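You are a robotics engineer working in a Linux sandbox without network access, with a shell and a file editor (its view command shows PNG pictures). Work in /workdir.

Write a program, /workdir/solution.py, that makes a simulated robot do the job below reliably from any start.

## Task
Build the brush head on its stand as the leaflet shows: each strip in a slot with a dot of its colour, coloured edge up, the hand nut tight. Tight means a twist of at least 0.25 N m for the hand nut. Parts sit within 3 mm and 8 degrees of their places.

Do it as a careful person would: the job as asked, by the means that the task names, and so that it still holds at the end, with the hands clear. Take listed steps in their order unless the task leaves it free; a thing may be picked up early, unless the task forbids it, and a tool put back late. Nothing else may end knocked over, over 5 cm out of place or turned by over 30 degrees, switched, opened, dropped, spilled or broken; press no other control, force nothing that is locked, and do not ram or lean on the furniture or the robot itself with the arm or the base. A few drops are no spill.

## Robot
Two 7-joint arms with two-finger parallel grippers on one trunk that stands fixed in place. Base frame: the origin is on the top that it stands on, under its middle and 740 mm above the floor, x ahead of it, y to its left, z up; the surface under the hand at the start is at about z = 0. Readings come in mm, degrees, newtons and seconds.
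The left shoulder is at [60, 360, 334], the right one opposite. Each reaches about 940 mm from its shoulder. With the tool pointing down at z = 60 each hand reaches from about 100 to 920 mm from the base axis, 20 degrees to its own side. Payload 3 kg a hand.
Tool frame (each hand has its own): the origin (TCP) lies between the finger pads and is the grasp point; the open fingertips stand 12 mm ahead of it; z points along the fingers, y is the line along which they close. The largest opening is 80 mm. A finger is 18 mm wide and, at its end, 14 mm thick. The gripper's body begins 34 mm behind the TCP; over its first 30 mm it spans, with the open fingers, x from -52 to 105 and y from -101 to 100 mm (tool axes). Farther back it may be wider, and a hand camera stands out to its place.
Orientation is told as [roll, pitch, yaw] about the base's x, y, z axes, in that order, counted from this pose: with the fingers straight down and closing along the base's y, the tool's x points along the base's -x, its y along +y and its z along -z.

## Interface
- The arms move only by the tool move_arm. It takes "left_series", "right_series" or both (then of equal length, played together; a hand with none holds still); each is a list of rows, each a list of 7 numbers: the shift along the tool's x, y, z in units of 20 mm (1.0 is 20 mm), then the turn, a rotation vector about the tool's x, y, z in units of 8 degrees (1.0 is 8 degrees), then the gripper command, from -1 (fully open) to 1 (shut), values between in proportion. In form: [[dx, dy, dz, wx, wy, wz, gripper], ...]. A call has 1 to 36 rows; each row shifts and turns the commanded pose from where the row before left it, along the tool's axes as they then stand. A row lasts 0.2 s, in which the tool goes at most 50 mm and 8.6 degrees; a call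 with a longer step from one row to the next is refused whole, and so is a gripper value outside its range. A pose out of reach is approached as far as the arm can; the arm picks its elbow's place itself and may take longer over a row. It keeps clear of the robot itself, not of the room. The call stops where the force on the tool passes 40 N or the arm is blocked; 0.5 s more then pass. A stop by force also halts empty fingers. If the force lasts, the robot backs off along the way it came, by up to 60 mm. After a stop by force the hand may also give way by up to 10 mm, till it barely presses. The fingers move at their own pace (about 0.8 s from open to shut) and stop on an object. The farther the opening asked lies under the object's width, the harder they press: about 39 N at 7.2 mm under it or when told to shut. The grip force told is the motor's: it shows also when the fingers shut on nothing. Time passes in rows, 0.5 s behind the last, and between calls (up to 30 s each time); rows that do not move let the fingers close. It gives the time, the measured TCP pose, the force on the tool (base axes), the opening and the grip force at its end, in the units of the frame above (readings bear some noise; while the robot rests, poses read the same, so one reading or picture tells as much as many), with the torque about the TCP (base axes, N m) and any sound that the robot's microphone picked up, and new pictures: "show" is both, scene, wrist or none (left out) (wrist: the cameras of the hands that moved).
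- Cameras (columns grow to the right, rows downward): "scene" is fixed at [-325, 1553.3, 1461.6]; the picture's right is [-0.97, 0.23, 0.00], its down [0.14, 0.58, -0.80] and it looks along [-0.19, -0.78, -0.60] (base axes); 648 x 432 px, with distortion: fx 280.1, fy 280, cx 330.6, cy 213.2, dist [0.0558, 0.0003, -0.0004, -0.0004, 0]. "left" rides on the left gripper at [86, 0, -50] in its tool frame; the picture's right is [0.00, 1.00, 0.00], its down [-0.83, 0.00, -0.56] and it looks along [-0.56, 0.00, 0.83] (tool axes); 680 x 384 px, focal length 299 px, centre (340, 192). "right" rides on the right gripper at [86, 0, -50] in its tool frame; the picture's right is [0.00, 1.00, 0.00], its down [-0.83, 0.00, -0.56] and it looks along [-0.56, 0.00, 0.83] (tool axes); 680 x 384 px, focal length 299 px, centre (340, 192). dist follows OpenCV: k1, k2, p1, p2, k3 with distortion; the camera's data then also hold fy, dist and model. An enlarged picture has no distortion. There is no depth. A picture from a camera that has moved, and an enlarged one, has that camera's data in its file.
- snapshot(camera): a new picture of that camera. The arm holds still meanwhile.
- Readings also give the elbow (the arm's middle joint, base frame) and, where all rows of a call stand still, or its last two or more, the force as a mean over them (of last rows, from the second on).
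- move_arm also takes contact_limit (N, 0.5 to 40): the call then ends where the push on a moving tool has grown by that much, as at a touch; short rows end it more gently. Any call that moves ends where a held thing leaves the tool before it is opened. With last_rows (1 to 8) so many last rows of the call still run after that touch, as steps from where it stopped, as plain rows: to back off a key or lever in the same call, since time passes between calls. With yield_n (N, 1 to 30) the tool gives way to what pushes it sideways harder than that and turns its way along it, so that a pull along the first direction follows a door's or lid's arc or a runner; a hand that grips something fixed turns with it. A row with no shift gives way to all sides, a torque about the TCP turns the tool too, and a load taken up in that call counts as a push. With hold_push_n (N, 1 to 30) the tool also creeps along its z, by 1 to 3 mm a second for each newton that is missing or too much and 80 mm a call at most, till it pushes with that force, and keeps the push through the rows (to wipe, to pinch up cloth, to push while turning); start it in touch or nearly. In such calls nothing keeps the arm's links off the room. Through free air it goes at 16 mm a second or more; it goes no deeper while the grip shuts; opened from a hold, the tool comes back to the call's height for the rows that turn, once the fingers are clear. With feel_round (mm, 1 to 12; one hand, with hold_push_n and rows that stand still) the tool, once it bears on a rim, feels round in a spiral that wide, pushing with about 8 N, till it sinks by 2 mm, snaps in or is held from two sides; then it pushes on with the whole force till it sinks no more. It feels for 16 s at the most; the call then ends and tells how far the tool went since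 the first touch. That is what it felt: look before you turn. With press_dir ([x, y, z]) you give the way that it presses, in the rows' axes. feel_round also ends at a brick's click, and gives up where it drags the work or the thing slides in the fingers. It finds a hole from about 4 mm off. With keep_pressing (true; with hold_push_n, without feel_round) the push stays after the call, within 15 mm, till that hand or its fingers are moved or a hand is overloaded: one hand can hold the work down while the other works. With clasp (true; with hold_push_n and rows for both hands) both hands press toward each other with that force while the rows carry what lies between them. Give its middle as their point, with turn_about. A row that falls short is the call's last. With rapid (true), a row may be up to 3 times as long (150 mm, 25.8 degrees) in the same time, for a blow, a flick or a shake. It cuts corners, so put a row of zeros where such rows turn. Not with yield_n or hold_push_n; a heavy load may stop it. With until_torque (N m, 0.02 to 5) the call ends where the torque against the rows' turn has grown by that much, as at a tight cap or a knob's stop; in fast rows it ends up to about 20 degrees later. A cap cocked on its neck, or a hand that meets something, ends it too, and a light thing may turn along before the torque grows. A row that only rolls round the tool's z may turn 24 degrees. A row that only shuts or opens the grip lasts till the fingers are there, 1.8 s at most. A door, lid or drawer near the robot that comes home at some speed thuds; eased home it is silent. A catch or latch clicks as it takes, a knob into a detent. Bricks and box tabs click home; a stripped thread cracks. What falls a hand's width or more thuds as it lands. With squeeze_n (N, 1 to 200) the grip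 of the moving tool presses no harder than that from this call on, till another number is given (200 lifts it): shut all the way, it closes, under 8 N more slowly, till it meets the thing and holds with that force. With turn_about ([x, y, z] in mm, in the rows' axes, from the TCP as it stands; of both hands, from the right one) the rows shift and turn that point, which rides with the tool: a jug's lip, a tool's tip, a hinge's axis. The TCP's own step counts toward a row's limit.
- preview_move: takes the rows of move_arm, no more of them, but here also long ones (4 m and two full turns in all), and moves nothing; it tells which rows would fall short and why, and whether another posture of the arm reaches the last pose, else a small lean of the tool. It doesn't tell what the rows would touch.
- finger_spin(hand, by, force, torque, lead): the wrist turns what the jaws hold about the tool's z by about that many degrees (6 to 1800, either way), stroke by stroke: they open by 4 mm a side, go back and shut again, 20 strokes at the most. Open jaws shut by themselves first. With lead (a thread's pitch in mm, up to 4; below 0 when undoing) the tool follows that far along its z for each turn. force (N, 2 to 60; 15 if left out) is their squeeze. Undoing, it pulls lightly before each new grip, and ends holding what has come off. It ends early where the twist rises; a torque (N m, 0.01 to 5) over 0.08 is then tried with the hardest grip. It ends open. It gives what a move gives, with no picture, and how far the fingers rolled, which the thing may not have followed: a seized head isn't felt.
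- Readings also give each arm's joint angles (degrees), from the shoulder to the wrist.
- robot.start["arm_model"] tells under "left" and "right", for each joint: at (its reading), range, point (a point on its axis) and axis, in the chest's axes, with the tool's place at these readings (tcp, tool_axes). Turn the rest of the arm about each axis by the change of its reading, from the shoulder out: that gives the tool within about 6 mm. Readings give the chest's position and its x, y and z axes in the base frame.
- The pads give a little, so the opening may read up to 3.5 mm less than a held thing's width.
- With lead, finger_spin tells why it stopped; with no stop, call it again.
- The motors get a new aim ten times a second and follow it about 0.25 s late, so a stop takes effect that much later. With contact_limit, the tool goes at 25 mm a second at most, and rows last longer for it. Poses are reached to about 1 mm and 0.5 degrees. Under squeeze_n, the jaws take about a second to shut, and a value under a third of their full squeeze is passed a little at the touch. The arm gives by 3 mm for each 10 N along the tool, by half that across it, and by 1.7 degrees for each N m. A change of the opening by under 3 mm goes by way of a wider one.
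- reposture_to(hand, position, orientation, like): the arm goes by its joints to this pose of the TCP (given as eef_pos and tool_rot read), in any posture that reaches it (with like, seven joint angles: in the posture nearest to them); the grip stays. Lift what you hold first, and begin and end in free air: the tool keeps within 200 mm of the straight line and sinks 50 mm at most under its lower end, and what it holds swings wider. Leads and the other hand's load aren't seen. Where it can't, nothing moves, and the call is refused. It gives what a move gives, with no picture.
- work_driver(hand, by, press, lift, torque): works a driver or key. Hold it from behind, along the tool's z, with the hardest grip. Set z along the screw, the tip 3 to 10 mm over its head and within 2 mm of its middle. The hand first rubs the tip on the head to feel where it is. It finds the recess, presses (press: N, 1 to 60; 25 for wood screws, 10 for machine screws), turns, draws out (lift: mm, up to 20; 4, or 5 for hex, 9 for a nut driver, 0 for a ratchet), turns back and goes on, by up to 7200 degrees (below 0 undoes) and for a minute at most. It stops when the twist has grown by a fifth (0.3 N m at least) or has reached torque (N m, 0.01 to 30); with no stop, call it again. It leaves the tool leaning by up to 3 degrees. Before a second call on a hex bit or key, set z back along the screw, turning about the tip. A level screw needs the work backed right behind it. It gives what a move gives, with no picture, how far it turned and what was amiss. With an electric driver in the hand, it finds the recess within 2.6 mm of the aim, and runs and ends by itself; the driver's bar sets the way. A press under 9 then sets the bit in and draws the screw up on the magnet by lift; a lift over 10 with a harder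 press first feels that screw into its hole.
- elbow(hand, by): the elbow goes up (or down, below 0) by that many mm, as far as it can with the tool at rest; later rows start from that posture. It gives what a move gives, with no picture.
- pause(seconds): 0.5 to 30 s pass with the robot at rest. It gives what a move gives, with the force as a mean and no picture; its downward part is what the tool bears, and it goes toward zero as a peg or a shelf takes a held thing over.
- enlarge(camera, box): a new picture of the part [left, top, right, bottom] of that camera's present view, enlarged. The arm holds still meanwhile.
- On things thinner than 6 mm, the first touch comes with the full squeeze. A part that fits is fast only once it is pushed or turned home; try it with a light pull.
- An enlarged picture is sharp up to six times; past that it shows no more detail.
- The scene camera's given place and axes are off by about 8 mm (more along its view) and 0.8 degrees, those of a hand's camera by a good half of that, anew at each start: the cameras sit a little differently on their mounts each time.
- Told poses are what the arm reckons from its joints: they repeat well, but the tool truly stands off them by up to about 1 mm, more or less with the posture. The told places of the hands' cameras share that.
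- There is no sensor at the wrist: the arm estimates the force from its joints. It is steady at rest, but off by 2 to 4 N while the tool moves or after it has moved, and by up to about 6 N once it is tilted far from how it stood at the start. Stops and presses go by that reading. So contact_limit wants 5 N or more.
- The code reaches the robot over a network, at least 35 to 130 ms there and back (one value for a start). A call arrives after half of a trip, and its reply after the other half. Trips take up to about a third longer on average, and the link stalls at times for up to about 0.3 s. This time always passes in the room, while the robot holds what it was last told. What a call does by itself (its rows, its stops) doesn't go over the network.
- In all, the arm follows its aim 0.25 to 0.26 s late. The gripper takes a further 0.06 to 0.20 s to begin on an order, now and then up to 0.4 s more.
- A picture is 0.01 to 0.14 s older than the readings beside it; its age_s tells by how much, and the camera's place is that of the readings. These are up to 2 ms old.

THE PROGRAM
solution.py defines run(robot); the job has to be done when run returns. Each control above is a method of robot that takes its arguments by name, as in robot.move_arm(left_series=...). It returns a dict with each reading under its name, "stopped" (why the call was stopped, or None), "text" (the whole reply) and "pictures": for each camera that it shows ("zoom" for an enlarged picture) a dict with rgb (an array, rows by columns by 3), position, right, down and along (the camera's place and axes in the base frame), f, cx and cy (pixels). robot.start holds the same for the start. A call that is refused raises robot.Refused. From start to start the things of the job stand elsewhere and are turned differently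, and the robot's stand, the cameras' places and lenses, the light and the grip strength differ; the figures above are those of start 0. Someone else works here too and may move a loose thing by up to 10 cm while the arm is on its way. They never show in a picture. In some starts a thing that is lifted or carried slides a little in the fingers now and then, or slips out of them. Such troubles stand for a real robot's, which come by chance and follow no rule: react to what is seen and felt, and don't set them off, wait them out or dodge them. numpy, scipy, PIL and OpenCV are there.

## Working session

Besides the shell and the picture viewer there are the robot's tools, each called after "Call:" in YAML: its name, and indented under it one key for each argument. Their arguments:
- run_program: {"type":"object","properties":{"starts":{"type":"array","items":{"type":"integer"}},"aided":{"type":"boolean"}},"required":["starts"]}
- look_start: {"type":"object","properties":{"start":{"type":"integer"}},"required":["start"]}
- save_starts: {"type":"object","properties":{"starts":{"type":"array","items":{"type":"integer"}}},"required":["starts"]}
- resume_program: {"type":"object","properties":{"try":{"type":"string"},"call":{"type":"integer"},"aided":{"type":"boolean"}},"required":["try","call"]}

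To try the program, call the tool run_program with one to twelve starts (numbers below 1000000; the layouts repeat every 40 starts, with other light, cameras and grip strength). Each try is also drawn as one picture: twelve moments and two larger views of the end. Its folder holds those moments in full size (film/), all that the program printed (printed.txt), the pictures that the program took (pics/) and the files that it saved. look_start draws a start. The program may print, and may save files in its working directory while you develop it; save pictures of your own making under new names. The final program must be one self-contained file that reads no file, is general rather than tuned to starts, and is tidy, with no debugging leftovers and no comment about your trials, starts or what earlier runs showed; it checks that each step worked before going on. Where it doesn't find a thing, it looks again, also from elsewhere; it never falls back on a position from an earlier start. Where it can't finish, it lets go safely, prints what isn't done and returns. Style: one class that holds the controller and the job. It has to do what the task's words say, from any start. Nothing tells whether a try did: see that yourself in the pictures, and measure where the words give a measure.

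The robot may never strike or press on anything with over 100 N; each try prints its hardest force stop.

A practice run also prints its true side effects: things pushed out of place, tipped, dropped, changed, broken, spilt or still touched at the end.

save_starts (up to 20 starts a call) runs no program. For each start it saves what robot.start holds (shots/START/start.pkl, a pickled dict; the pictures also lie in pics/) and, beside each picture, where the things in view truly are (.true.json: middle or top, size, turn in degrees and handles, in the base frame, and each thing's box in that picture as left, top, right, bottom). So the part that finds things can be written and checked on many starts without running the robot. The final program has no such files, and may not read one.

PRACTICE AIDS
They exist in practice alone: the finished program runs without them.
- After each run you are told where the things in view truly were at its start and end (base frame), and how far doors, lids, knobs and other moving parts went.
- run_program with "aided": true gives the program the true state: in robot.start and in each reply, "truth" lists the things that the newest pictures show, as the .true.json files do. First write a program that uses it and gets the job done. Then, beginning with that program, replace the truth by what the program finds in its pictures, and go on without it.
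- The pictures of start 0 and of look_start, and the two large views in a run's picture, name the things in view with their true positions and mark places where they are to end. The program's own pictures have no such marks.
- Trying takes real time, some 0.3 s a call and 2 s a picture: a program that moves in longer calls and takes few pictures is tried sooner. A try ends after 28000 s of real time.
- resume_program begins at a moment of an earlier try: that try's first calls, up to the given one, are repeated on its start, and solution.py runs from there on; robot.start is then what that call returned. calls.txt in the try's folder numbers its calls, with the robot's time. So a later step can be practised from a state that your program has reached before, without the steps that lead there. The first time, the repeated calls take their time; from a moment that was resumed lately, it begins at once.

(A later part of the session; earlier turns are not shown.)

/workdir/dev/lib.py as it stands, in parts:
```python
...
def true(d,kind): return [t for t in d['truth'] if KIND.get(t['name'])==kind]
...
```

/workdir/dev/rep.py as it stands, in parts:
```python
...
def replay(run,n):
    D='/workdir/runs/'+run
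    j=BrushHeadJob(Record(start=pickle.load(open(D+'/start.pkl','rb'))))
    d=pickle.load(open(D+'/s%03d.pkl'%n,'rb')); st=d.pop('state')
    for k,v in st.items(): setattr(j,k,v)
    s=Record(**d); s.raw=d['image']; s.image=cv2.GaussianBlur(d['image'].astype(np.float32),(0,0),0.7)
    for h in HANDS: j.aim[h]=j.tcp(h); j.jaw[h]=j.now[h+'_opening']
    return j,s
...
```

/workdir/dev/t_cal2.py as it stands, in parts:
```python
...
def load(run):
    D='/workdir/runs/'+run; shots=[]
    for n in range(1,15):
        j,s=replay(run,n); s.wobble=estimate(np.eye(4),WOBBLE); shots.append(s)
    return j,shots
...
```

```bash
cd /workdir; cat src/70_job.py; cat dev/hook.py dev/build.sh dev/rep.py dev/lg.sh dev/ed.py
```

```text
    # ------------------------------------------------------------------ the job

    def find_kit(self):
        """Finds the stand and the board roughly; gives the pictures taken."""
        for hand in HANDS:
            self.rise(hand, 350)
        shots, best = [], (0.0, None)
        for hand, x, y in (("right", 290, -30), ("left", 290, 380), ("right", 330, -400), ("left", 330, 700), ("left", 420, 150)):
            if len(shots) >= 2 and best[0] > 0.5:
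                break
            for shot in self.wide_look([hand], (x, y, 0), 480):
                shots.append(shot)
                best = max(best, self.spot_kit(shot), key=lambda entry: entry[0])
        if best[0] < 0.2:
            raise RuntimeError("found no stand")
        self.stand = estimate(best[1], (20, 20, 0.2, 0.05, 0.05, 6), "stand")
        self.board = best[1] @ shift(-25, 0, -BOARD_TOP)
        self.leaflet = self.spot_leaflet(shots)
        return shots

    def calibrate(self, shots):
        """Looks at the kit from all sides, which gives its pose and how the cameras sit; tells whether all fits."""
        for hand, side in zip(HANDS, (1, -1)):
            for x, y, distance, slant, yaw in ((-70, 190, 400, 0, 0), (-20, 70, 290, 25, 0), (-20, 70, 290, 0, 75),
                                               (-20, 70, 290, 0, -75), (-20, 70, 290, 15, 170), (-90, 0, 380, 0, 0)):
                shots += self.wide_look([hand], apply(self.stand.pose, np.array([[x, side * y, 0]]))[0], distance, slant, -side * yaw)
        for lens in self.lens.values():
            lens.pose = lens.prior
        cameras = list(self.lens.values()) + [shot.wobble for shot in shots]
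        for _ in range(2):
            matches = [self.coarse_match(shot, self.stand) for shot in shots]
            for _ in range(3):
                self.adjust(matches, [self.stand] + list(self.lens.values()))
        self.fit(shots, [self.stand], (6, 4, 2), cameras)
        self.board = self.stand.pose @ shift(-25, 0, -BOARD_TOP)
        strips = [estimate(self.rack_pose(colour, i), (3, 2, 0.3, 0.7, 0.3, 1), colour) for colour in COLOURS for i in range(4)]
        self.loose = list(strips)
        self.fit(shots, [self.stand] + strips, (2, 1, 0.7), cameras)
        self.board = shift(*self.stand.pose[:2, 3]) @ turn(Z, yaw_of(self.stand.pose)) @ shift(-25)
        self.loose = [strip for strip in strips if strip.share > 0.45]
        return self.stand.share > 0.6

    def survey(self):
        """Finds the kit and all its parts."""
        shots = self.find_kit()
        if not self.calibrate(shots):
            shots = self.find_kit()
            if not self.calibrate(shots):
                raise RuntimeError("could not measure the stand")
        self.leaflet = self.spot_leaflet(shots)
        self.builders = [hand for hand in HANDS if self.plan_mount(hand, "ring", DOWN)]
        if not self.builders:
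            raise RuntimeError("no arm reaches the stand")
        self.examine("washer", self.post().pose[:3, 3] + (POST_TOP + 2) * Z)
        for kind in ("hub", "flange", "nut", "ring", "washer"):
            self.look_for(kind, shots, STEPS.count(kind))
        for kind in NAMES:
            if len(self.loose_parts(kind)) < STEPS.count(kind):
                self.search(kind, STEPS.count(kind), self.stand.pose[:3, 3], 2)

    def finished_head(self):
        """The parts of the head as they will stand when it is built."""
        built, self.built = self.built, []
        for kind in STEPS:
            self.built.append(estimate(self.seats(kind)[0], np.ones(6), kind))
        built, self.built = self.built, built
        return built

    def stays_in_reach(self, part):
        """Whether the part could still be fetched with the whole head in the way."""
        built, self.built = self.built, self.finished_head()
        ways = self.plan_fetch(part)
        self.built = built
        return bool(ways)

    def clear_the_way(self):
        """Moves the parts for the last steps that the growing head would shut in."""
        for kind in STEPS[-4:]:
            for _ in range(3):
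                parts = self.loose_parts(kind)
                if len(parts) < STEPS.count(kind) or any(self.stays_in_reach(part) for part in parts):
                    break
                self.shift_part(parts[0])

    def look_at_stand(self, hand):
        """Measures the stand and the hub on it from where the hand is; looks round for it if it has moved."""
        before = self.stand.pose
        tip = before[:3, 3] + TIP * Z
        shots = [self.close_shot(hand, tip - 95 * Z, 75), self.close_shot(hand, tip - 18 * Z, 26)]
        self.stand.prior = self.stand.pose = shift(*before[:2, 3], BOARD_TOP) @ turn(Z, yaw_of(before))
        self.stand.sigma = np.array([3, 3, 0.6, 0.1, 0.1, 3])
        self.fit(shots, [self.stand], (4, 3, 2, 1.2, 0.8, 0.5))
        if self.stand.share < 0.45:
            shot = self.wide_shot(hand)
            poses = [before @ turn(Z, yaw) for yaw in range(-42, 43, 4)]
            self.stand.prior = self.stand.pose = self.rank_poses(shot, "stand", poses, 110)[0][1]
            self.stand.prior[:3, 3] = self.cast(shot, self.project(shot, self.stand.pose[:3, 3]), before[2, 3])[0]
            self.stand.sigma[:2] = 10
            self.fit([shot], [self.stand], (10, 6, 3, 1.5))
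            if self.stand.share < 0.45:
                self.stand.pose = before
                return False
        for part in self.built:
            part.pose = self.stand.pose @ inv(before) @ part.pose
        return np.linalg.norm(self.stand.pose[:3, 3] - before[:3, 3]) < 8

    def look_at_hub(self, hand):
        """Measures the hub, which has some play on the spindle; tells whether it is where it was."""
        hub = next(part for part in self.built if part.kind == "hub")
        fresh = estimate(hub.pose, (2, 2, 0.3, 0.3, 0.3, 4), "hub")
        fresh.prior = shift(*hub.pose[:2, 3], self.stand.pose[2, 3] + HUB_MIDDLE) @ turn(Z, yaw_of(hub.pose))
        shot = self.close_shot(hand, hub.pose[:3, 3] + ROUND["hub"][1] / 2 * Z, 36)
        self.built = [fresh if part is hub else part for part in self.built]
        self.fit([shot], [fresh], (2, 1.2, 0.7, 0.4))
        if fresh.share > 0.65:
            return True
        fresh.pose = hub.pose
        return False

    def lower_onto(self, seat):
        """Lowers the held part toward its seat by feel; tells whether it went on far enough to be let go."""
        part, hand = self.held, self.held.hand
        kind, base, half = part.kind, self.stand.pose[2, 3], self.drop_of(part.kind, seat)
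        _, over, last = self.mount_path(kind, seat, part.in_hand)
        bottom = (last @ part.in_hand)[2, 3] - half

        def with_bottom_at(height):
            return shift(z=max(height - bottom, 0)) @ last

        if kind in COLOURS:
            entry = seat[2, 3] + half + 1
            inside, enough = entry - 9, entry - 25
        else:
            entry, inside = base + TIP, base + SHOULDER - 6
            enough = {"nut": entry - 3.5, "washer": entry - 8}.get(kind, max(base + SHOULDER - 10, bottom + 3))
        if (self.move(hand, over, 25) and self.move(hand, with_bottom_at(entry + 12), 14)
                and self.move(hand, with_bottom_at(inside), 1.8, contact_limit=7) and inside > bottom):
            self.move(hand, last, 3.5, contact_limit=12)
        if not self.holds() or (self.tcp(hand) @ part.in_hand)[2, 3] - half < enough:
            return True
        self.move(hand, over, 12)
        return False

    def find_on_stand(self, hand, kind, seat):
        """The part on its seat or stuck somewhere over it, or None if the picture shows neither."""
        shot = self.close_shot(hand, seat[:3, 3] + self.drop_of(kind, seat) * Z, 55)
        spins = {"nut": range(0, 45, 5), "hub": (-4, 0, 4)}.get(kind, [0])
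        pose = self.rank_poses(shot, kind, [seat @ turn(Z, spin) for spin in spins], 0)[0][1]
        part = estimate(pose, (1, 1, 0.5, 1.2, 1.2, 4), kind)
        self.fit([shot], [part], (2, 1.2, 0.7))
        if part.share < 0.8:
            reach = 50 if kind in COLOURS else self.stand.pose[2, 3] + TIP + self.drop_of(kind, seat) - seat[2, 3]
            spins = {"nut": spins, "hub": range(-40, 41, 8)}.get(kind, [0])
            poses = [seat @ shift(z=lift) @ turn(Z, spin) for lift in np.arange(3, reach, 2.0) for spin in spins]
            raised = estimate(self.rank_poses(shot, kind, poses, 1)[0][1], (1, 1, 2, 5, 5, 4), kind)
            self.fit([shot], [raised], (2, 1.2, 0.7))
            part = raised if raised.share > part.share + 0.08 else part
        return part if part.share > 0.55 and part.seen >= 20 else None

    def check_seat(self, hand, kind, seat, fast):
        """Looks whether a part has come down to its seat, and notes it as built or, if not or not fast, as loose."""
        part = self.find_on_stand(hand, kind, seat)
        for yaw in (60, -60):
            if part is None or part.pose[2, 3] > seat[2, 3] + 2:
                viewer = self.go_look([hand], seat[:3, 3], 230, 15, yaw)
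                part = self.find_on_stand(viewer, kind, seat) if viewer else part
        if part is None:
            return False
        if part.pose[2, 3] > seat[2, 3] + 2 or not fast:
            self.loose.append(part)
            return False
        part.pose = part.pose if kind == "hub" else seat
        if kind == "hub":
            part.pose[2, 3] = seat[2, 3]
        self.built.append(part)
        return True

    def go_to_stand(self):
        """Carries the held part to a view of the stand; gives the way on from there, or None."""
        part = self.held
        for _ in range(4):
            ways = self.plan_mount(part.hand, part.kind, part.in_hand) if self.holds() and self.look_in_hand() else []
            if not ways:
                return None
            if self.enter(ways[0]):
                return ways[0]
        return None

    def mount_held(self):
        """Puts the part in the hand on the stand; tells whether it sits there."""
        part, hand, kind = self.held, self.held.hand, self.held.kind
        way = None
        for nudge in NUDGES:
            way = way or self.go_to_stand()
            if way is None:
                break
            self.move(hand, way.path[0], 25)
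            self.settle(hand)
            planned = part.in_hand
            if not (self.holds() and ((kind in COLOURS and self.look_at_hub(hand)) or self.look_at_stand(hand))
                    and self.look_in_hand() and part.in_hand[:3, 2] @ planned[:3, 2] > 0.995):
                way = None
                continue
            seat = self.seats(kind)[way.index]
            if self.lower_onto(seat @ shift(*nudge) @ shift(LEAD_IN * (kind in COLOURS))):
                return self.leave_on_stand(part, way, seat)
        if self.holds():
            self.set_down()
        return False

    def leave_on_stand(self, part, way, seat):
        """Lets go of a part that is on its way down, a nut after tightening it, and checks that it is seated."""
        hand = part.hand
        fast = part.kind != "nut" or (self.held is not None and "rose to the torque" in self.spin(hand, 1, TIGHT))
        if self.held is not None:
            self.let_go()
        self.move(hand, shift(z=way.path[1][2, 3] - self.aim[hand][2, 3]) @ self.aim[hand], 15)
        self.move(hand, way.path[0], 25)
        self.settle(hand)
        return self.check_seat(hand, part.kind, seat, fast)

    def choose(self, kind):
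        """The loose part of this kind to use next, with the ways to fetch it."""
        parts = self.loose_parts(kind)
        if kind in COLOURS:
            parts.sort(key=lambda part: (part.pose[2, 2] < 0.9, part.pose[0, 3]))
        elif len(parts) > 1:
            parts.sort(key=self.stays_in_reach)
        return parts[0], self.plan_fetch(parts[0])

    def do_step(self, kind):
        """Mounts one part; finds parts again that have moved or fallen."""
        for _ in range(16):
            needed = STEPS[len(self.built):].count(kind)
            if len(self.loose_parts(kind)) < needed and self.last_seen is not None:
                self.search(kind, needed, self.last_seen, 1)
                self.last_seen = None
            if not self.loose_parts(kind) and not self.search(kind, 1, self.stand.pose[:3, 3]):
                raise RuntimeError(f"found no {NAMES[kind]}")
            part, ways = self.choose(kind)
            if not ways:
                self.shift_part(part)
            elif self.pick(part, ways[0]) and self.mount_held():
                return
        raise RuntimeError(f"could not mount the {NAMES[kind]}")

    def withdraw(self):
        """Puts down what is still held and takes both hands out of the way."""
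        if self.holds():
            self.set_down()
        for hand in HANDS:
            self.park(hand)

    def run(self):
        try:
            self.survey()
            self.clear_the_way()
            for kind in STEPS:
                self.do_step(kind)
        except (RuntimeError, self.robot.Refused) as trouble:
            print(f"Stopped: {trouble}. Not done:", ", ".join(NAMES[kind] for kind in STEPS[len(self.built):]))
        try:
            self.withdraw()
        except (RuntimeError, self.robot.Refused) as trouble:
            print(f"The hands are not clear: {trouble}")
        if len(self.built) == len(STEPS):
            print("The brush head is built and its nut is tight.")


def run(robot):
    BrushHeadJob(robot).run()
import time as _time, traceback as _tb, pickle as _pk, builtins as _bi
np.set_printoptions(precision=1, suppress=True, linewidth=200)
_K = {'end flange': 'flange', 'hand nut': 'nut', 'slotted hub': 'hub', 'spacer ring': 'ring', 'thick washer': 'washer',
      'red brush strip': 'red', 'blue brush strip': 'blue', 'dressing stand': 'stand'}
def _vec(p): return np.array([*p[:3, 3], *Rotation.from_matrix(p[:3, :3]).as_rotvec(degrees=True)])
def _fmt(v):
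    if isinstance(v, Record):
        if hasattr(v, 'kind'): return '<%s %s t%.0f y%.0f s%.2f/%d>' % (v.kind, v.pose[:3, 3], tilt_of(v.pose), yaw_of(v.pose), v.share, v.seen)
        if hasattr(v, 'path'): return '<way %s c%.0f %s lean%.0f yaw%.0f>' % (v.hand, v.cost, v.path[-1][:3, 3], 180 - tilt_of(v.path[-1]), yaw_of(v.path[-1] @ DOWN))
        if hasattr(v, 'image'): return '<shot %s>' % getattr(v, 'n', '')
        return '<rec>'
    if isinstance(v, np.ndarray): return str(v[:3, 3]) if v.shape == (4, 4) else str(v) if v.size < 8 else '<arr>'
    if isinstance(v, (list, tuple)): return '[%d: %s]' % (len(v), _fmt(v[0])) if len(v) > 3 else '(' + ','.join(map(_fmt, v)) + ')'
    if isinstance(v, float): return '%.2f' % v
    return str(v)
class DevJob(BrushHeadJob):
    def __init__(s, robot):
        s.log = open('log.txt', 'w'); s.depth = 0; s.truth = {}; s.nshot = 0; s.ncall = 0; s.last_truth = []
        class P:
            Refused = robot.Refused; start = robot.start
            def __getattr__(_, n):
                def f(**k):
                    s.ncall += 1
                    try: o = getattr(robot, n)(**k)
                    except robot.Refused as e: s.say('REFUSED', n, str(e)[:200]); raise
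                    if o.get('truth'): s.last_truth = o['truth']
                    if n == 'preview_move':
                        if 'fall short' in o['text']: s.say('preview', o['text'][:200].replace('\n', ' '))
                    else:
                        snd = [l for l in o['text'].split('\n') if 'sound' in l or 'heard' in l]
                        if o.get('stopped') or snd:
                            h = k.get('hand') or ('left' if 'left_series' in k else 'right')
                            s.say('  !', n, o.get('stopped'), snd, o[h + '_eef_pos'], o[h + '_force'], o[h + '_opening'])
                    return o
                return f
        super().__init__(P())
    def say(s, *a): _bi.print('%6.1f %4d' % (s.now['t'], s.ncall), ' ' * s.depth, *a, file=s.log, flush=True)
    def shot(s, hand, picture):
        r = super().shot(hand, picture); s.nshot += 1; r.n = s.nshot; r.truth = s.last_truth
        d = dict(vars(r)); d['image'] = np.asarray(picture['rgb'], np.uint8)
        d['state'] = dict(lens=s.lens, stand=s.stand, board=s.board, leaflet=s.leaflet, loose=s.loose, built=s.built, held=s.held, wood=s.wood,
                          parked=s.parked, builders=s.builders, now={k: v for k, v in s.now.items() if k not in ('pictures', 'arm_model', 'truth')})
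        _pk.dump(d, open('s%03d.pkl' % r.n, 'wb'))
        return r
    def fit(s, shots, parts, reaches, also=()):
        super().fit(shots, parts, reaches, also)
        if len(shots) <= 2 and len(parts) == 1:
            p = parts[0]; near = [t for t in shots[0].truth if _K.get(t['name']) == p.kind]
            c = p.pose[:3, 3] + (73 * Z if p.kind == 'stand' else 0)
            t = min(near, key=lambda t: np.linalg.norm(c - t['centre'])) if near else None
            s.say('fit', [x.n for x in shots], _fmt(p), 'd', _vec(inv(p.prior) @ p.pose), '' if t is None else 'err %s t%s' % (c - t['centre'], t.get('tilt')))
            s.fits.append(([x.n for x in shots], p.kind, p.pose.copy(), p.share))
    fits = []
def _traced(name):
    inner = getattr(DevJob, name)
    def f(s, *a, **k):
        t0 = _time.process_time(); quiet = name in _QUIET
        if not quiet: s.say('>', name, *map(_fmt, a))
        s.depth += 1
        try: r = inner(s, *a, **k)
        finally: s.depth -= 1
        extra = ''
        if name == 'look_in_hand' and s.held is not None: extra = _vec(DOWN @ s.held.in_hand)
        if name in ('holds', 'set_jaws'): extra = (s.now['left_opening'], s.now['right_opening'])
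        if name == 'move': extra = (s.now[a[0] + '_eef_pos'], s.now[a[0] + '_force'])
        if name in ('holds', 'in_reach') and r or name == 'move' and r and not k: return r
        s.say('=' if quiet else '<', name, *(map(_fmt, a) if quiet else ()), '->', _fmt(r), extra, '(%.1fs)' % (_time.process_time() - t0))
        return r
    setattr(DevJob, name, f)
_QUIET = 'plan_fetch plan_shift plan_mount plan_set_down go_look spot_kit spot_leaflet holds move enter stays_in_reach is_seen swing'.split()
for _n in _QUIET + ('find_kit calibrate survey clear_the_way do_step examine search pick look_again look_in_hand mount_held lower_onto '
                    'leave_on_stand check_seat find_on_stand set_down shift_part look_at_stand look_at_hub spin withdraw').split() + globals().get('_MORE', []):
    if hasattr(DevJob, _n): _traced(_n)
def run(robot):
    job = DevJob(robot)
    _pk.dump({k: v for k, v in robot.start.items()}, open('start.pkl', 'wb'))
    try: job.run()
    except Exception: job.say(_tb.format_exc()); print(_tb.format_exc()[-600:])
    _pk.dump(job.fits, open('fits.pkl', 'wb'))
    print('t=%.0f calls=%d shots=%d cpu=%.0f' % (job.now['t'], job.ncall, job.nshot, _time.process_time()))
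#!/bin/bash
# usage: dev/build.sh [dev [extra.py]]
cd /workdir
python3 - "$@" <<'PY'
import glob,sys
src='\n\n'.join(open(f).read().rstrip('\n') for f in sorted(glob.glob('src/*.py')))+'\n'
if len(sys.argv)>1:
    src+='\n\n'+open('dev/hook.py').read()
    for f in sys.argv[2:]: src+='\n\n'+open(f).read()
open('solution.py','w').write(src)
compile(src,'solution.py','exec')
PY
from lib import *
def replay(run,n):
    D='/workdir/runs/'+run
    j=BrushHeadJob(Record(start=pickle.load(open(D+'/start.pkl','rb'))))
    d=pickle.load(open(D+'/s%03d.pkl'%n,'rb')); st=d.pop('state')
    for k,v in st.items(): setattr(j,k,v)
    s=Record(**d); s.raw=d['image']; s.image=cv2.GaussianBlur(d['image'].astype(np.float32),(0,0),0.7)
    for h in HANDS: j.aim[h]=j.tcp(h); j.jaw[h]=j.now[h+'_opening']
    return j,s
def fits(run,n):
    return [Record(kind=k,pose=p,share=sh) for ns,k,p,sh in pickle.load(open('/workdir/runs/'+run+'/fits.pkl','rb')) if n in ns]
def view(items,out='/workdir/pics/m1.png',cols=2,k=1,scale=1.0,gain=1.2):
    ims=[]
    for it in items:
        run,n=it[:2]; j,s=replay(run,n); F=fits(run,n); mode=it[2] if len(it)>2 else 'b'
        F=[] if mode=='n' or not F else [max(F,key=lambda f:f.share)] if mode=='b' else F[-1:]
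        if F: j.loose=[p for p in j.loose if p.kind!=F[0].kind or np.linalg.norm(p.pose[:3,3]-F[0].pose[:3,3])>10]; j.built=[p for p in j.built if p.kind!=F[0].kind or np.linalg.norm(p.pose[:3,3]-F[0].pose[:3,3])>10]
        if F and j.held is not None and j.held.kind==F[0].kind: j.held=None
        im=overlay(j,s,F,k,gain); cv2.putText(im,'%s %d'%(run[4:],n),(5,20),0,0.6,(0,255,255),2); ims.append(im)
    sheet(ims,cols,out,scale)
if __name__=='__main__':
    items=[];run=None
    for a in sys.argv[1:]:
        if '_' in a: run=a
        elif a[-1] in 'nl': items.append((run,int(a[:-1]),a[-1]))
        else: items.append((run,int(a)))
    view(items,cols=2 if len(items)<=6 else 3,scale=1 if len(items)<=6 else 0.7)
#!/bin/bash
# lg.sh run t0 t1 [extra exclude regex]
awk -v a=${2:-0} -v b=${3:-99999} '$1>=a && $1<=b || $1!~/^[0-9]/' /workdir/runs/$1/log.txt | grep -vE "= swing .*True|= enter .*True|stays_in_reach|= is_seen.*True|= go_look|> look_in_hand|> look_at_|> look_again|> find_on_stand|plan_set_down${FIT:-| fit \[|> examine}${4:+|$4}" | sed -E 's/ +\([0-9.]+s\)$//; s/  +/ /g; s/\[ /[/g; s/\. /  /g; s/  +/ /g' | cut -c1-${W:-190}
def sub(f,a,b):
    f='/workdir/src/'+[n for n in __import__('os').listdir('/workdir/src') if n.startswith(str(f))][0]
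    s=open(f).read(); assert s.count(a)==1,(f,s.count(a),a); open(f,'w').write(s.replace(a,b))
```

View /workdir/start0/pics/000_scene.png

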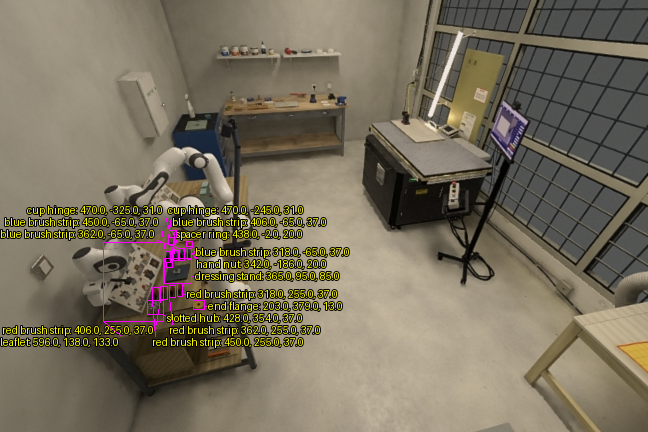

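```bash
cd /workdir; ls runs | tail -30; cat dev/lib.py; cat dev/ins.py; cat dev/fails.sh; cat dev/t_plan2.py; cat dev/x_probe2.py; cat dev/t_m.py; cat dev/t_base2.py
```

```text
015_start26
015_start27
015_start28
015_start35
015_start4
015_start5
016_start0
016_start14
016_start16
016_start5
017_start0
018_start1
018_start14
018_start16
018_start2
018_start4
018_start5
019_start35
020_start0
020_start1
020_start13
020_start18
020_start23
020_start3
020_start32
020_start35
020_start38
020_start39
020_start4
020_start9
import glob,sys,pickle,time
sys.path.insert(0,'/workdir/dev')
from data import *
_src='\n'.join(open(f).read() for f in sorted(glob.glob('/workdir/src/*.py')))
open('/tmp/_sol.py','w').write(_src)
exec(compile(_src,'/tmp/_sol.py','exec'))
np.set_printoptions(precision=2,suppress=True,linewidth=170)
KIND={'end flange':'flange','hand nut':'nut','slotted hub':'hub','spacer ring':'ring','thick washer':'washer','red brush strip':'red','blue brush strip':'blue','dressing stand':'stand'}
def job(d):
    j=BrushHeadJob(Record(start=d['start']))
    shots=[];last=None
    for s in d['shots']:
        r=Record(**s); r.raw=s['image']; r.image=cv2.GaussianBlur(s['image'].astype(np.float32),(0,0),0.7)
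        r.wobble=last.wobble if last is not None and np.allclose(last.told,r.told,atol=0.02) else estimate(np.eye(4),WOBBLE)
        shots.append(r); last=r
    return j,shots
def true(d,kind): return [t for t in d['truth'] if KIND.get(t['name'])==kind]
def overlay(j,shot,parts,k=2,gain=1.0,all=False):
    im=cv2.resize(np.clip(shot.image*gain,0,255).astype(np.uint8),None,fx=k,fy=k,interpolation=cv2.INTER_CUBIC)
    for p in parts:
        rows=j.facing(shot,p.kind,p.pose) if all else j.visible(shot,p)
        if not len(rows): continue
        px,n,sc=j.trace(shot,p.pose,rows); px=(px+0.5)*k-0.5; t=n[:,::-1]*[1,-1]*max(1,0.4*sc*k)
        for a,b in zip(px-t,px+t): cv2.line(im,tuple(np.round(a*16).astype(int)),tuple(np.round(b*16).astype(int)),(0,255,0),1,cv2.LINE_AA,4)
    return im
def vec(p): return np.array([*p[:3,3],*Rotation.from_matrix(p[:3,:3]).as_rotvec(degrees=True)])
import re,sys,glob
for f in sorted(sum([glob.glob('/workdir/runs/%s*/log.txt'%a) for a in sys.argv[1:]],[])):
    out=[];kind=None;cur='0,0';hand='?'
    for l in open(f):
        m=re.search(r'> do_step (\w+)',l)
        if m: kind=m.group(1); out.append('|'+kind[:2])
        m=re.search(r'= move (\w)',l)
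        if m: hand=m.group(1)
        m=None
        if m: cur=','.join('%g'%float(x) for x in m.group(1).split())
        m=re.search(r'< lower_onto -> (\w)',l)
        if m: out.append(hand+('+' if m.group(1)=='T' else '-')+('' if cur=='0,0' else '('+cur+')'))
        if 'left the tool' in l: out.append('DROP')
        if '> shift_part' in l: out.append('sh')
        if '> search' in l: out.append('srch')
        if '< pick -> False' in l: out.append('p!')
        if '< check_seat -> False' in l: out.append('seat!')
    print(f.split('/')[-2][4:],' '.join(out))
#!/bin/bash
# fails.sh RUN : context of failed picks
awk '/> pick/{buf="";on=1} on{buf=buf $0 "\n"} /< pick -> False/{printf "%s\n", buf; on=0} /< pick -> True/{on=0}' /workdir/runs/$1/log.txt | grep -vE "= swing .*True|= enter .*True|= is_seen.*True|> look_again" | sed -E 's/ +\([0-9.]+s\)$//; s/  +/ /g; s/\[ /[/g; s/\. /  /g; s/  +/ /g' | cut -c1-${W:-210}
from t_rec import *
P=pickle.load(open('/tmp/parts.pkl','rb'))
def world(n):
    d,j,shots=cached(n); S=true(d,'stand')[0]['centre']
    wide=[s for s in shots if isinstance(s.tag,str) and s.tag!='standzoom']
    for s in wide: j.learn_wood(s)
    j.leaflet=j.spot_leaflet(wide)
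    for t in d['truth']:
        k=KIND.get(t['name'])
        if k in ROUND:
            c=[p for (m,i),p in P.items() if m==n and p is not None and p.kind==k and np.linalg.norm(p.pose[:3,3]-t['centre'])<12]
            if any(o.kind==k and np.linalg.norm(o.pose[:3,3]-t['centre'])<12 for o in j.loose): continue
            p=max(c,key=lambda p:p.share) if c else estimate(shift(*t['centre']),np.ones(6),k)
            if t['tilt']==0: p.pose=shift(*t['centre'])
            if k!='nut' and p.pose[2,2]<0: p.pose=p.pose@turn(X,180)
            p.pose[:3,3]=t['centre']; j.loose.append(p)
    j.parked={'left','right'}
    return d,j
def w(ways): return '%s c%.0f lean%.0f yaw%.0f'%(ways[0].hand[0],ways[0].cost,180-tilt_of(ways[0].path[-1]),yaw_of(ways[0].path[-1]@DOWN)) if ways else 'NONE'
if __name__=='__main__':
  for n in map(int,sys.argv[1:]):
    d,j=world(n); S=j.stand.pose[:3,3]
    j.builders=[h for h in HANDS if j.plan_mount(h,'ring',DOWN)]
    print('==',n,S,'leaflet',j.leaflet[:3,3]-S,j.builders)
    for p in j.loose:
        if p.kind in ROUND:
            t=time.time(); a=j.plan_fetch(p); t1=time.time()-t; b=j.stays_in_reach(p); t=time.time(); c=[] if a and b else j.plan_shift(p)
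            print(p.kind,np.round(p.pose[:3,3]-S),'t%.0f'%tilt_of(p.pose),w(a),'%.1fs'%t1,b,'' if a and b else 'shift '+w(c)+' %.1fs'%(time.time()-t))
    head=j.finished_head(); j.built=head[:3]; j.loose=[p for p in j.loose if p.kind in COLOURS]
    for k in STEPS[3:11]:
        t=time.time(); p,a=j.choose(k); print(k,np.round(p.pose[:3,3]-S),w(a),'%.1fs'%(time.time()-t),end=' | ')
        if a: m=j.plan_mount(a[0].hand,k,j.settled(k,a[0].in_hand)); print(w(m)); p.pose=j.seats(k)[m[0].index]
        else: print('shift',w(j.plan_shift(p))); p.pose=j.seats(k)[0]
        j.forget(p); j.built.append(p)
import re
def run(robot):
    j=BrushHeadJob(robot)
    for h in HANDS: j.rise(h,350)
    def scan(hand,bear,lean,yaw,z,seeds):
        u=np.array([np.cos(np.radians(bear)),np.sin(np.radians(bear)),0]); B=np.array([60,360,0.])
        R=turn(Z,bear)@turn(Y,lean)@turn(Z,yaw)@DOWN
        top=shift(*(B+230*u+215*Z))@R
        for q0 in seeds:
            q=j.first_postures(hand,top[None],q0[0])
            if q0[1]: q[:,4]=q0[1]; q[:,5]=10
            q,ok=j.inverse(hand,top[None],q,60)
            if ok[0] and j.reposture(hand,q[0],top): break
        else: print(hand,bear,lean,yaw,'no posture'); return
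        poses=[shift(*(B+230*u+z*Z))@R]+[shift(*(B+r*u+z*Z))@R for r in range(190,60,-5)]
        t=robot.preview_move(**{hand+'_series':j.rows(hand,poses)})['text']
        m=re.search(r'row (\d+)',t); k=int(m.group(1))-1 if m else len(poses)
        P=poses[max(k-1,0)]; pts=apply(P,np.vstack([j.palm_points(),j.finger_points(j.jaw[hand])])); r=np.hypot(pts[:,0]-60,pts[:,1]-360)
        print(hand[0],bear,lean,yaw,z,'last ok r',195-5*(k-1),'closest r %.0f z %.0f'%(r.min(),pts[r.argmin(),2]),np.round(q[0]),t[t.find('('):][:60])
    j.reposture('left',PARKED); j.set_jaws('right',45)
    for bear,lean,yaw,z in ((-10,0,180,16),(-10,12,180,16),(-10,25,180,18),(-10,25,180,60),(-10,40,0,16),(-10,48,0,20),(-10,0,0,16),(-10,0,90,16),(-45,0,180,16),(-45,25,180,18),(-45,40,0,16),(-70,25,180,18),(20,25,180,18),(-10,25,150,18),(-10,25,210,18)):
        scan('right',bear,lean,yaw,z,[(0,0),(30,0),(-30,0)])
    j.reposture('right',PARKED); j.set_jaws('left',69)
    for bear,lean,yaw,z in ((45,12,180,16),(45,25,180,18),(45,40,0,16),(0,25,180,18),(0,12,180,18)):
        for seed in ((40,120),(-40,-120),(40,-120),(-40,120)): scan('left',bear,lean,yaw,z,[seed])
from rep import *
j,s=replay(sys.argv[1],int(sys.argv[2])); kind=sys.argv[3]; j.held=None
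print([np.round(x[:3,3]) for x in j.seats(kind)], j.builders, j.leaflet[:3,3])
for spin in (0,180):
  for pitch in (0,12,-12,20,-20,32,-32):
    part=estimate(np.eye(4),np.ones(6),kind)
    st=[(f,h) for f,h in j.stances(part) if f[2,2]>0.9 and np.cos(np.radians(spin))*f[0,0]>0.9]
    tool=j.grips(part,st,[pitch])[0][0]; ih=inv(tool)
    out=[]
    for h in HANDS:
        paths=np.array([j.mount_path(kind,seat,ih) for seat in j.seats(kind)])
        hc=j.hand_cost(h,paths[:,-1],15); ac=j.arm_cost(h,paths)[0]
        per=[j.arm_cost(h,paths[:,k:k+1])[0] for k in range(3)]
        out.append('%s hand %s arm %s per %s'%(h[0],np.round(hc),np.round(ac),np.round(per).T.tolist()))
    print(spin,pitch,*out)
from t_plan2 import *
for n,kind,c,t in ((35,'ring',(171,340,8),0),(23,'flange',(164,461,4),0),(39,'flange',(151,474,4),0),(0,'flange',(164,439,4),0),(0,'flange',(190,370,11),15),(0,'nut',(176,282,8),0),(0,'flange',(142,252,4),0),(0,'ring',(165,420,8),0),(0,'hub',(170,350,25),0),(0,'nut',(170,380,8),0),(0,'washer',(175,370,2),0),(0,'flange',(88,66,4),0),(0,'ring',(60,0,8),0),(0,'ring',(60,220,8),0)):
    d,j=world(n); j.builders=[h for h in HANDS if j.plan_mount(h,'ring',DOWN)]
    j.loose=[p for p in j.loose if np.linalg.norm(p.pose[:3,3]-c)>62]
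    p=estimate(shift(*c)@turn(Y,-t),np.ones(6),kind); j.loose.append(p); j.built=j.finished_head()[:STEPS.index(kind)]
    t0=time.time(); a=j.plan_fetch(p); b=[] if a else j.plan_shift(p)
    print(n,kind,c,w(a),'|',w(b),b and b[0].in_hand[:3,3],'%.1fs'%(time.time()-t0),flush=True)
```

```bash
cd /workdir; python3 - <<'E'
import json,glob
for n in range(40):
    T={}
    for f in glob.glob(f'shots/{n}/pics/*.true.json'):
        d=json.load(open(f))
        d=d if isinstance(d,list) else d.get('things',d)
        for t in d:
            T[(t['name'],tuple(round(x) for x in (t.get('centre') or t.get('top'))))]=t
    s=[k for k in T if 'stand' in k[0]]
    l=[k for k in T if 'leaflet' in k[0]]
    print(n,s[0][1] if s else None,T[s[0]].get('turn') if s else None,'leaf',l[0][1] if l else None,T[l[0]].get('turn') if l else None, ' '.join('%s%s'%(k[0].split()[-1][:2],k[1]) for k in T if any(w in k[0] for w in ('ring','flange','hub','nut'))).replace(', ',','))
E
```

```text
0 (365, 95, 85) None leaf (596, 138, 133) None hu(428,354,37) fl(203,379,13) ri(438,-2,20) nu(342,-186,20)
1 (365, 95, 85) None leaf (599, 153, 133) None hu(249,58,37) ri(461,29,20) nu(169,-103,8)
2 None None leaf (611, 84, 133) None hu(232,363,31) ri(193,49,8) fl(407,349,12) ri(491,-49,15) fl(407,-195,16) nu(152,-134,8)
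3 (365, 195, 85) None leaf (604, 177, 133) None hu(439,510,31) ri(284,474,20) ri(258,287,20) fl(246,162,16)
4 None None leaf (597, 200, 133) None hu(154,178,25) fl(311,368,16) ri(202,-14,16) fl(141,-157,4) nu(266,-116,20)
5 None None leaf (610, 45, 133) None hu(243,349,34) ri(344,332,20) fl(455,296,16) ri(192,-30,8) fl(98,-5,4) nu(163,117,8)
6 None None leaf (610, 95, 133) None hu(349,414,31) fl(112,196,4) ri(478,52,16) fl(454,-157,16)
7 (365, 95, 85) None leaf (606, 61, 133) None hu(335,412,31) fl(232,71,16) fl(311,-137,16)
8 (365, 95, 85) None leaf (610, 163, 133) None hu(262,416,25) fl(211,313,16) nu(212,-186,20)
9 (315, 145, 85) None leaf (545, 132, 133) None hu(364,432,37) fl(142,252,11) fl(101,-79,4)
10 None None leaf None None hu(155,32,25) ri(154,149,8) fl(445,288,16) ri(185,245,8) fl(129,-105,4) nu(275,-195,20)
11 None None leaf (603, 236, 133) None hu(368,473,37) fl(263,427,16) ri(189,-11,8) fl(224,176,16) nu(371,-35,20)
12 None None leaf None None hu(486,367,33) ri(151,-31,8) fl(76,125,4) ri(202,-127,16) fl(297,-157,16) nu(257,250,20)
13 (365, 195, 85) None leaf (601, 158, 133) None hu(350,450,37) ri(431,478,20) fl(252,502,11) nu(176,282,8)
14 None None leaf (610, 98, 133) None hu(448,398,34) ri(227,64,20) fl(229,286,16) ri(211,-8,20) fl(254,-84,16) nu(194,195,10)
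15 None None leaf (608, 136, 133) None hu(375,406,32) ri(244,250,20) fl(116,101,4) ri(279,-169,20) fl(254,52,16) nu(170,-129,8)
16 None None leaf (611, 119, 133) None hu(163,109,25) ri(438,332,20) fl(237,372,16) ri(240,-204,15) fl(203,-47,14) nu(211,204,20)
17 (365, 95, 85) None leaf (613, 115, 133) None hu(362,382,37) fl(162,220,4)
18 None None leaf None None hu(273,366,31) ri(163,273,8) fl(102,-7,4) ri(173,-124,8) fl(264,-206,16) nu(195,63,10)
19 None None leaf (608, 43, 133) None hu(393,293,37) ri(307,295,20) fl(518,356,4) ri(187,92,8) fl(332,-235,16) nu(195,-219,10)
20 None None leaf (603, 168, 133) None hu(321,443,25) ri(266,71,20) fl(271,343,16) ri(251,-184,20) fl(180,39,4) nu(361,-145,20)
21 None None leaf (603, 40, 133) None hu(219,319,37) ri(429,361,20) fl(102,132,4) ri(181,-102,8) fl(205,69,14) nu(256,-179,20)
22 None None leaf (610, 95, 133) None hu(305,431,25) ri(157,235,8) fl(430,396,13) ri(491,117,15) fl(227,-202,13) nu(176,113,8)
23 None None leaf None None hu(193,673,33) ri(193,299,8) fl(387,666,16) ri(279,556,20) fl(164,461,4) nu(170,543,8)
24 None None leaf None None hu(131,154,25) ri(364,281,20) fl(250,339,15) ri(101,-139,8) fl(88,66,4) nu(133,-67,8)
25 (365, 95, 85) None leaf (605, 69, 133) None hu(445,366,37) ri(462,68,20) ri(246,-99,20) fl(96,-4,4)
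26 None None leaf (610, 95, 133) None hu(436,402,33) ri(151,-105,8) fl(346,380,16) ri(194,281,14) fl(113,123,4) nu(478,157,15)
27 None None leaf (610, 145, 133) None hu(355,494,25) ri(416,410,20) fl(243,67,16) ri(479,137,16) fl(422,-123,16) nu(175,276,8)
28 None None leaf (597, 148, 133) None hu(248,323,37) ri(175,257,8) fl(156,82,4) ri(178,-46,8) fl(221,-148,15) nu(259,-46,20)
29 None None leaf (554, 130, 133) None hu(365,468,31) fl(265,477,4) ri(135,-115,8) fl(223,-125,16) nu(139,45,8)
30 None None leaf (611, 43, 133) None hu(255,328,37) ri(326,282,20) fl(394,376,4) ri(395,-211,20) fl(326,-199,16) nu(328,-54,20)
31 (365, 95, 85) None leaf (591, 91, 133) None hu(310,411,31) fl(453,358,16)
32 (365, 195, 85) None leaf (603, 183, 133) None hu(435,476,37) ri(279,356,20) fl(199,436,13) ri(254,151,20) nu(370,-72,20)
33 None None leaf (595, 78, 133) None hu(387,442,25) ri(488,350,8) fl(283,431,4) ri(230,60,20) fl(212,-164,16) nu(398,-171,20)
34 None None leaf None None hu(325,367,25) ri(416,366,8) fl(180,195,4) ri(394,-194,20) fl(136,-81,4) nu(176,-174,8)
35 None None leaf (588, 112, 133) None hu(400,402,33) ri(171,340,8) fl(130,191,4) ri(159,72,8) fl(358,-182,16) nu(250,288,20)
36 (365, 95, 85) None leaf (605, 87, 133) None hu(401,434,25) fl(400,345,16) fl(201,4,13) nu(257,-182,20)
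37 None None leaf None None hu(313,338,37) ri(203,15,16) fl(221,320,16) ri(356,-179,20) fl(249,-150,16) nu(154,-64,8)
38 None None leaf (613, 95, 133) None hu(381,353,37) ri(236,61,20) fl(190,370,11) ri(217,-75,20) fl(292,-183,16) nu(166,115,8)
39 None None leaf None None hu(424,749,37) ri(238,746,20) fl(124,675,4) fl(151,474,4) nu(395,234,20)
```

```bash
cd /workdir; W=170 dev/lg.sh 020_start1 0 9999 "= move|plan_|look_in_hand|look_at_|lower_onto" | awk '/left the tool/{f=1} f' | head -60
```

```text
 281.8 208 ! move_arm stopped in row 1 (right hand): the held thing left the tool; the commanded pose is now the measured one [] [318.4, 253.0, 214.8] [0.7, 0.7, 1.3] 0.0
 283.9 209 = holds -> False (67.7, 20.0)
 283.9 209 < pick -> False
 283.9 209 > search red 4 [318.3 255.1 197.2] 1
 296.7 216 = is_seen <shot 47> <red [506.5 13.8 24.7] t180 y0 s0.17/54> -> False
 296.7 216 < examine -> None
 301.3 219 = is_seen <shot 48> <red [505 295.6 40.6] t45 y-101 s0.58/84> -> False
 301.3 219 < examine -> None
 301.3 220 = is_seen <shot 49> <red [517.6 211.8 26.1] t165 y-71 s0.59/84> -> False
 301.3 220 < examine -> None
 316.8 228 = is_seen <shot 51> <red [505.2 296 40.7] t45 y-102 s0.60/84> -> False
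 316.8 228 < examine -> None
 332.5 236 = is_seen <shot 53> <red [437.3 141.6 36.8] t180 y0 s0.11/54> -> False
 332.5 236 < examine -> None
 340.1 240 = is_seen <shot 54> <red [567.4 -23.4 29.4] t127 y-106 s0.55/84> -> False
 340.1 240 < examine -> None
 344.0 243 = is_seen <shot 55> <red [421.5 84.4 54.9] t180 y-12 s0.05/54> -> False
 344.0 243 < examine -> None
 344.0 243 < search -> False
 344.0 243 > pick <red [362.2 254.8 37.1] t1 y-90 s0.83/954> <way right c14 [362 252.8 54.8] lean1 yaw-90>
 354.9 249 < look_again -> True
 364.3 256 < pick -> True
 364.3 256 > mount_held
 379.8 267 > leave_on_stand <red [361.8 254.6 37.1] t0 y-90 s0.83/954> <way right c6 [365 143.4 109.3] lean0 yaw90> [365.4 141.9 91.5]
 385.3 271 > check_seat right red [365.4 141.9 91.5] True
 385.3 272 < find_on_stand -> <red [365.3 141.2 91.2] t1 y90 s1.00/42>
 385.3 272 < check_seat -> True
 385.3 272 < leave_on_stand -> True
 385.3 272 < mount_held -> True
 385.3 272 < do_step -> None
 385.3 272 > do_step red
 385.3 272 > search red 3 [365.8 142.7 91.5] 1
 388.8 276 < examine -> <red [366.3 120.3 116.8] t43 y89 s0.70/66>
 388.8 276 < search -> True
 388.8 276 > pick <red [406.3 254.6 37.1] t1 y-90 s0.83/1183> <way left c8 [406.1 252.7 54.8] lean1 yaw-90>
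 400.8 283 < look_again -> True
 409.5 290 < pick -> True
 409.5 290 > mount_held
 423.6 301 > leave_on_stand <red [406.2 253.7 37.2] t0 y-90 s0.83/1183> <way left c6 [414.1 94.5 109.2] lean1 yaw-0> [411.6 94.8 91.4]
 428.9 305 > check_seat left red [411.6 94.8 91.4] True
 428.9 306 < find_on_stand -> <red [411.3 94.6 90.7] t1 y-0 s0.98/43>
 428.9 306 < check_seat -> True
 428.9 306 < leave_on_stand -> True
 428.9 306 < mount_held -> True
 428.9 306 < do_step -> None
 428.9 306 > do_step red
 428.9 306 > pick <red [450.5 254.8 36.8] t1 y-90 s0.82/1093> <way left c10 [450.2 252.9 63 ] lean1 yaw-90>
 435.6 312 < look_again -> True
 444.3 319 < pick -> True
 444.3 319 > mount_held
 456.4 330 > leave_on_stand <red [450.2 253.8 36.9] t0 y-90 s0.82/1093> <way left c4 [364.5 47.3 118 ] lean1 yaw-90> [365.1 47.9 91.5]
 461.5 334 > check_seat left red [365.1 47.9 91.5] True
 461.5 335 < find_on_stand -> <red [365.4 48.2 91 ] t1 y-90 s0.98/43>
 461.5 335 < check_seat -> True
 461.5 335 < leave_on_stand -> True
 461.5 335 < mount_held -> True
 461.5 335 < do_step -> None
 461.5 335 > do_step red
 461.5 335 > pick <red [366.3 120.3 116.8] t43 y89 s0.70/66> <way right c13 [365.4 133.9 128.4] lean43 yaw89>
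 470.2 342 = is_seen <shot 73> <red [359.2 125.3 141.4] t179 y-0 s0.20/78> -> False
```

```bash
cd /workdir; for r in runs/01[5-9]* runs/020*; do [ -f $r/log.txt ] && awk -v r=$(basename $r) '/> do_step/{k=$NF} /left the tool/{print r, k, $1, $0}' $r/log.txt | sed -E 's/  +/ /g' | cut -c1-230; done
```

```text
016_start0 red 311.0 311.0 246 ! reposture_to stopped (right hand): the held thing left the tool; the commanded pose is now the measured one ['heard: thud'] [356.7, 145.0, 232.0] [-1.1, -0.2, 0.9] 0.0
018_start14 hub 232.7 232.7 173 ! move_arm stopped in row 4 (left hand): the held thing left the tool; the commanded pose is now the measured one [] [446.9, 403.0, 215.1] [0.9, 0.8, -1.6] 0.0
018_start14 red 299.3 299.3 220 ! move_arm stopped in row 6 (right hand): the held thing left the tool; the commanded pose is now the measured one [] [318.3, 251.9, 90.5] [-0.9, -0.7, -0.6] 0.0
018_start2 ring 620.4 620.4 505 ! reposture_to stopped (left hand): the held thing left the tool; the commanded pose is now the measured one [] [252.4, -114.5, 215.0] [-1.8, -0.1, -0.6] 0.0
020_start1 red 281.8 281.8 208 ! move_arm stopped in row 1 (right hand): the held thing left the tool; the commanded pose is now the measured one [] [318.4, 253.0, 214.8] [0.7, 0.7, 1.3] 0.0
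020_start23 blue 877.5 877.5 666 ! move_arm stopped in row 4 (right hand): the held thing left the tool; the commanded pose is now the measured one ['heard: thud'] [339.9, 150.6, 215.4] [-1.7, -1.5, 0.7] 0.0
020_start23 blue 1155.2 1155.2 911 ! move_arm stopped in row 6 (left hand): the held thing left the tool; the commanded pose is now the measured one [] [338.3, 151.5, 89.8] [-2.3, 1.0, 0.7] 0.0
020_start38 blue 629.6 629.6 495 ! reposture_to stopped (left hand): the held thing left the tool; the commanded pose is now the measured one ['heard: thud'] [403.3, 32.6, 235.8] [1.6, -2.1, 1.2] 0.0
020_start9 ring 624.6 624.6 488 ! reposture_to stopped (left hand): the held thing left the tool; the commanded pose is now the measured one ['heard: thud'] [275.4, -75.5, 224.1] [-0.2, -1.1, -1.0] 0.0
020_start9 ring 669.7 669.7 520 ! reposture_to stopped (left hand): the held thing left the tool; the commanded pose is now the measured one ['heard: thud'] [149.0, -99.9, 214.5] [-0.8, 1.6, 0.2] 0.0
```

```bash
cd /workdir/dev; python3 rep.py 020_start1 46n 50n 52n 45n; ls /workdir/runs/020_start1 | head; python3 -c "
from rep import *
for n in range(43,56):
    j,s=replay('020_start1',n); print(n,s.hand,round(s.f),s.tool[:3,3])"
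```

```text
calls.txt
film
film.png
fits.pkl
log.txt
pics
printed.txt
s001.pkl
s002.pkl
s003.pkl
43 right 474 [387.  117.2 241.2]
44 right 640 [386.3 117.5 241.4]
45 right 666 [319.6 253.1 129.8]
46 left 299 [370.  234.6 315.7]
47 left 1175 [556.1 -19.3 296.5]
48 left 969 [516.2 288.6 243.4]
49 left 987 [516.2 288.6 243.4]
50 right 299 [342.2 233.3 251. ]
51 left 969 [516.3 290.7 243.9]
52 right 299 [286.1 256.1 251.3]
53 left 970 [490.2 114.9 336.9]
54 right 1026 [578.7 -48.4 244.6]
55 right 1025 [464.  124.3 337.1]
```

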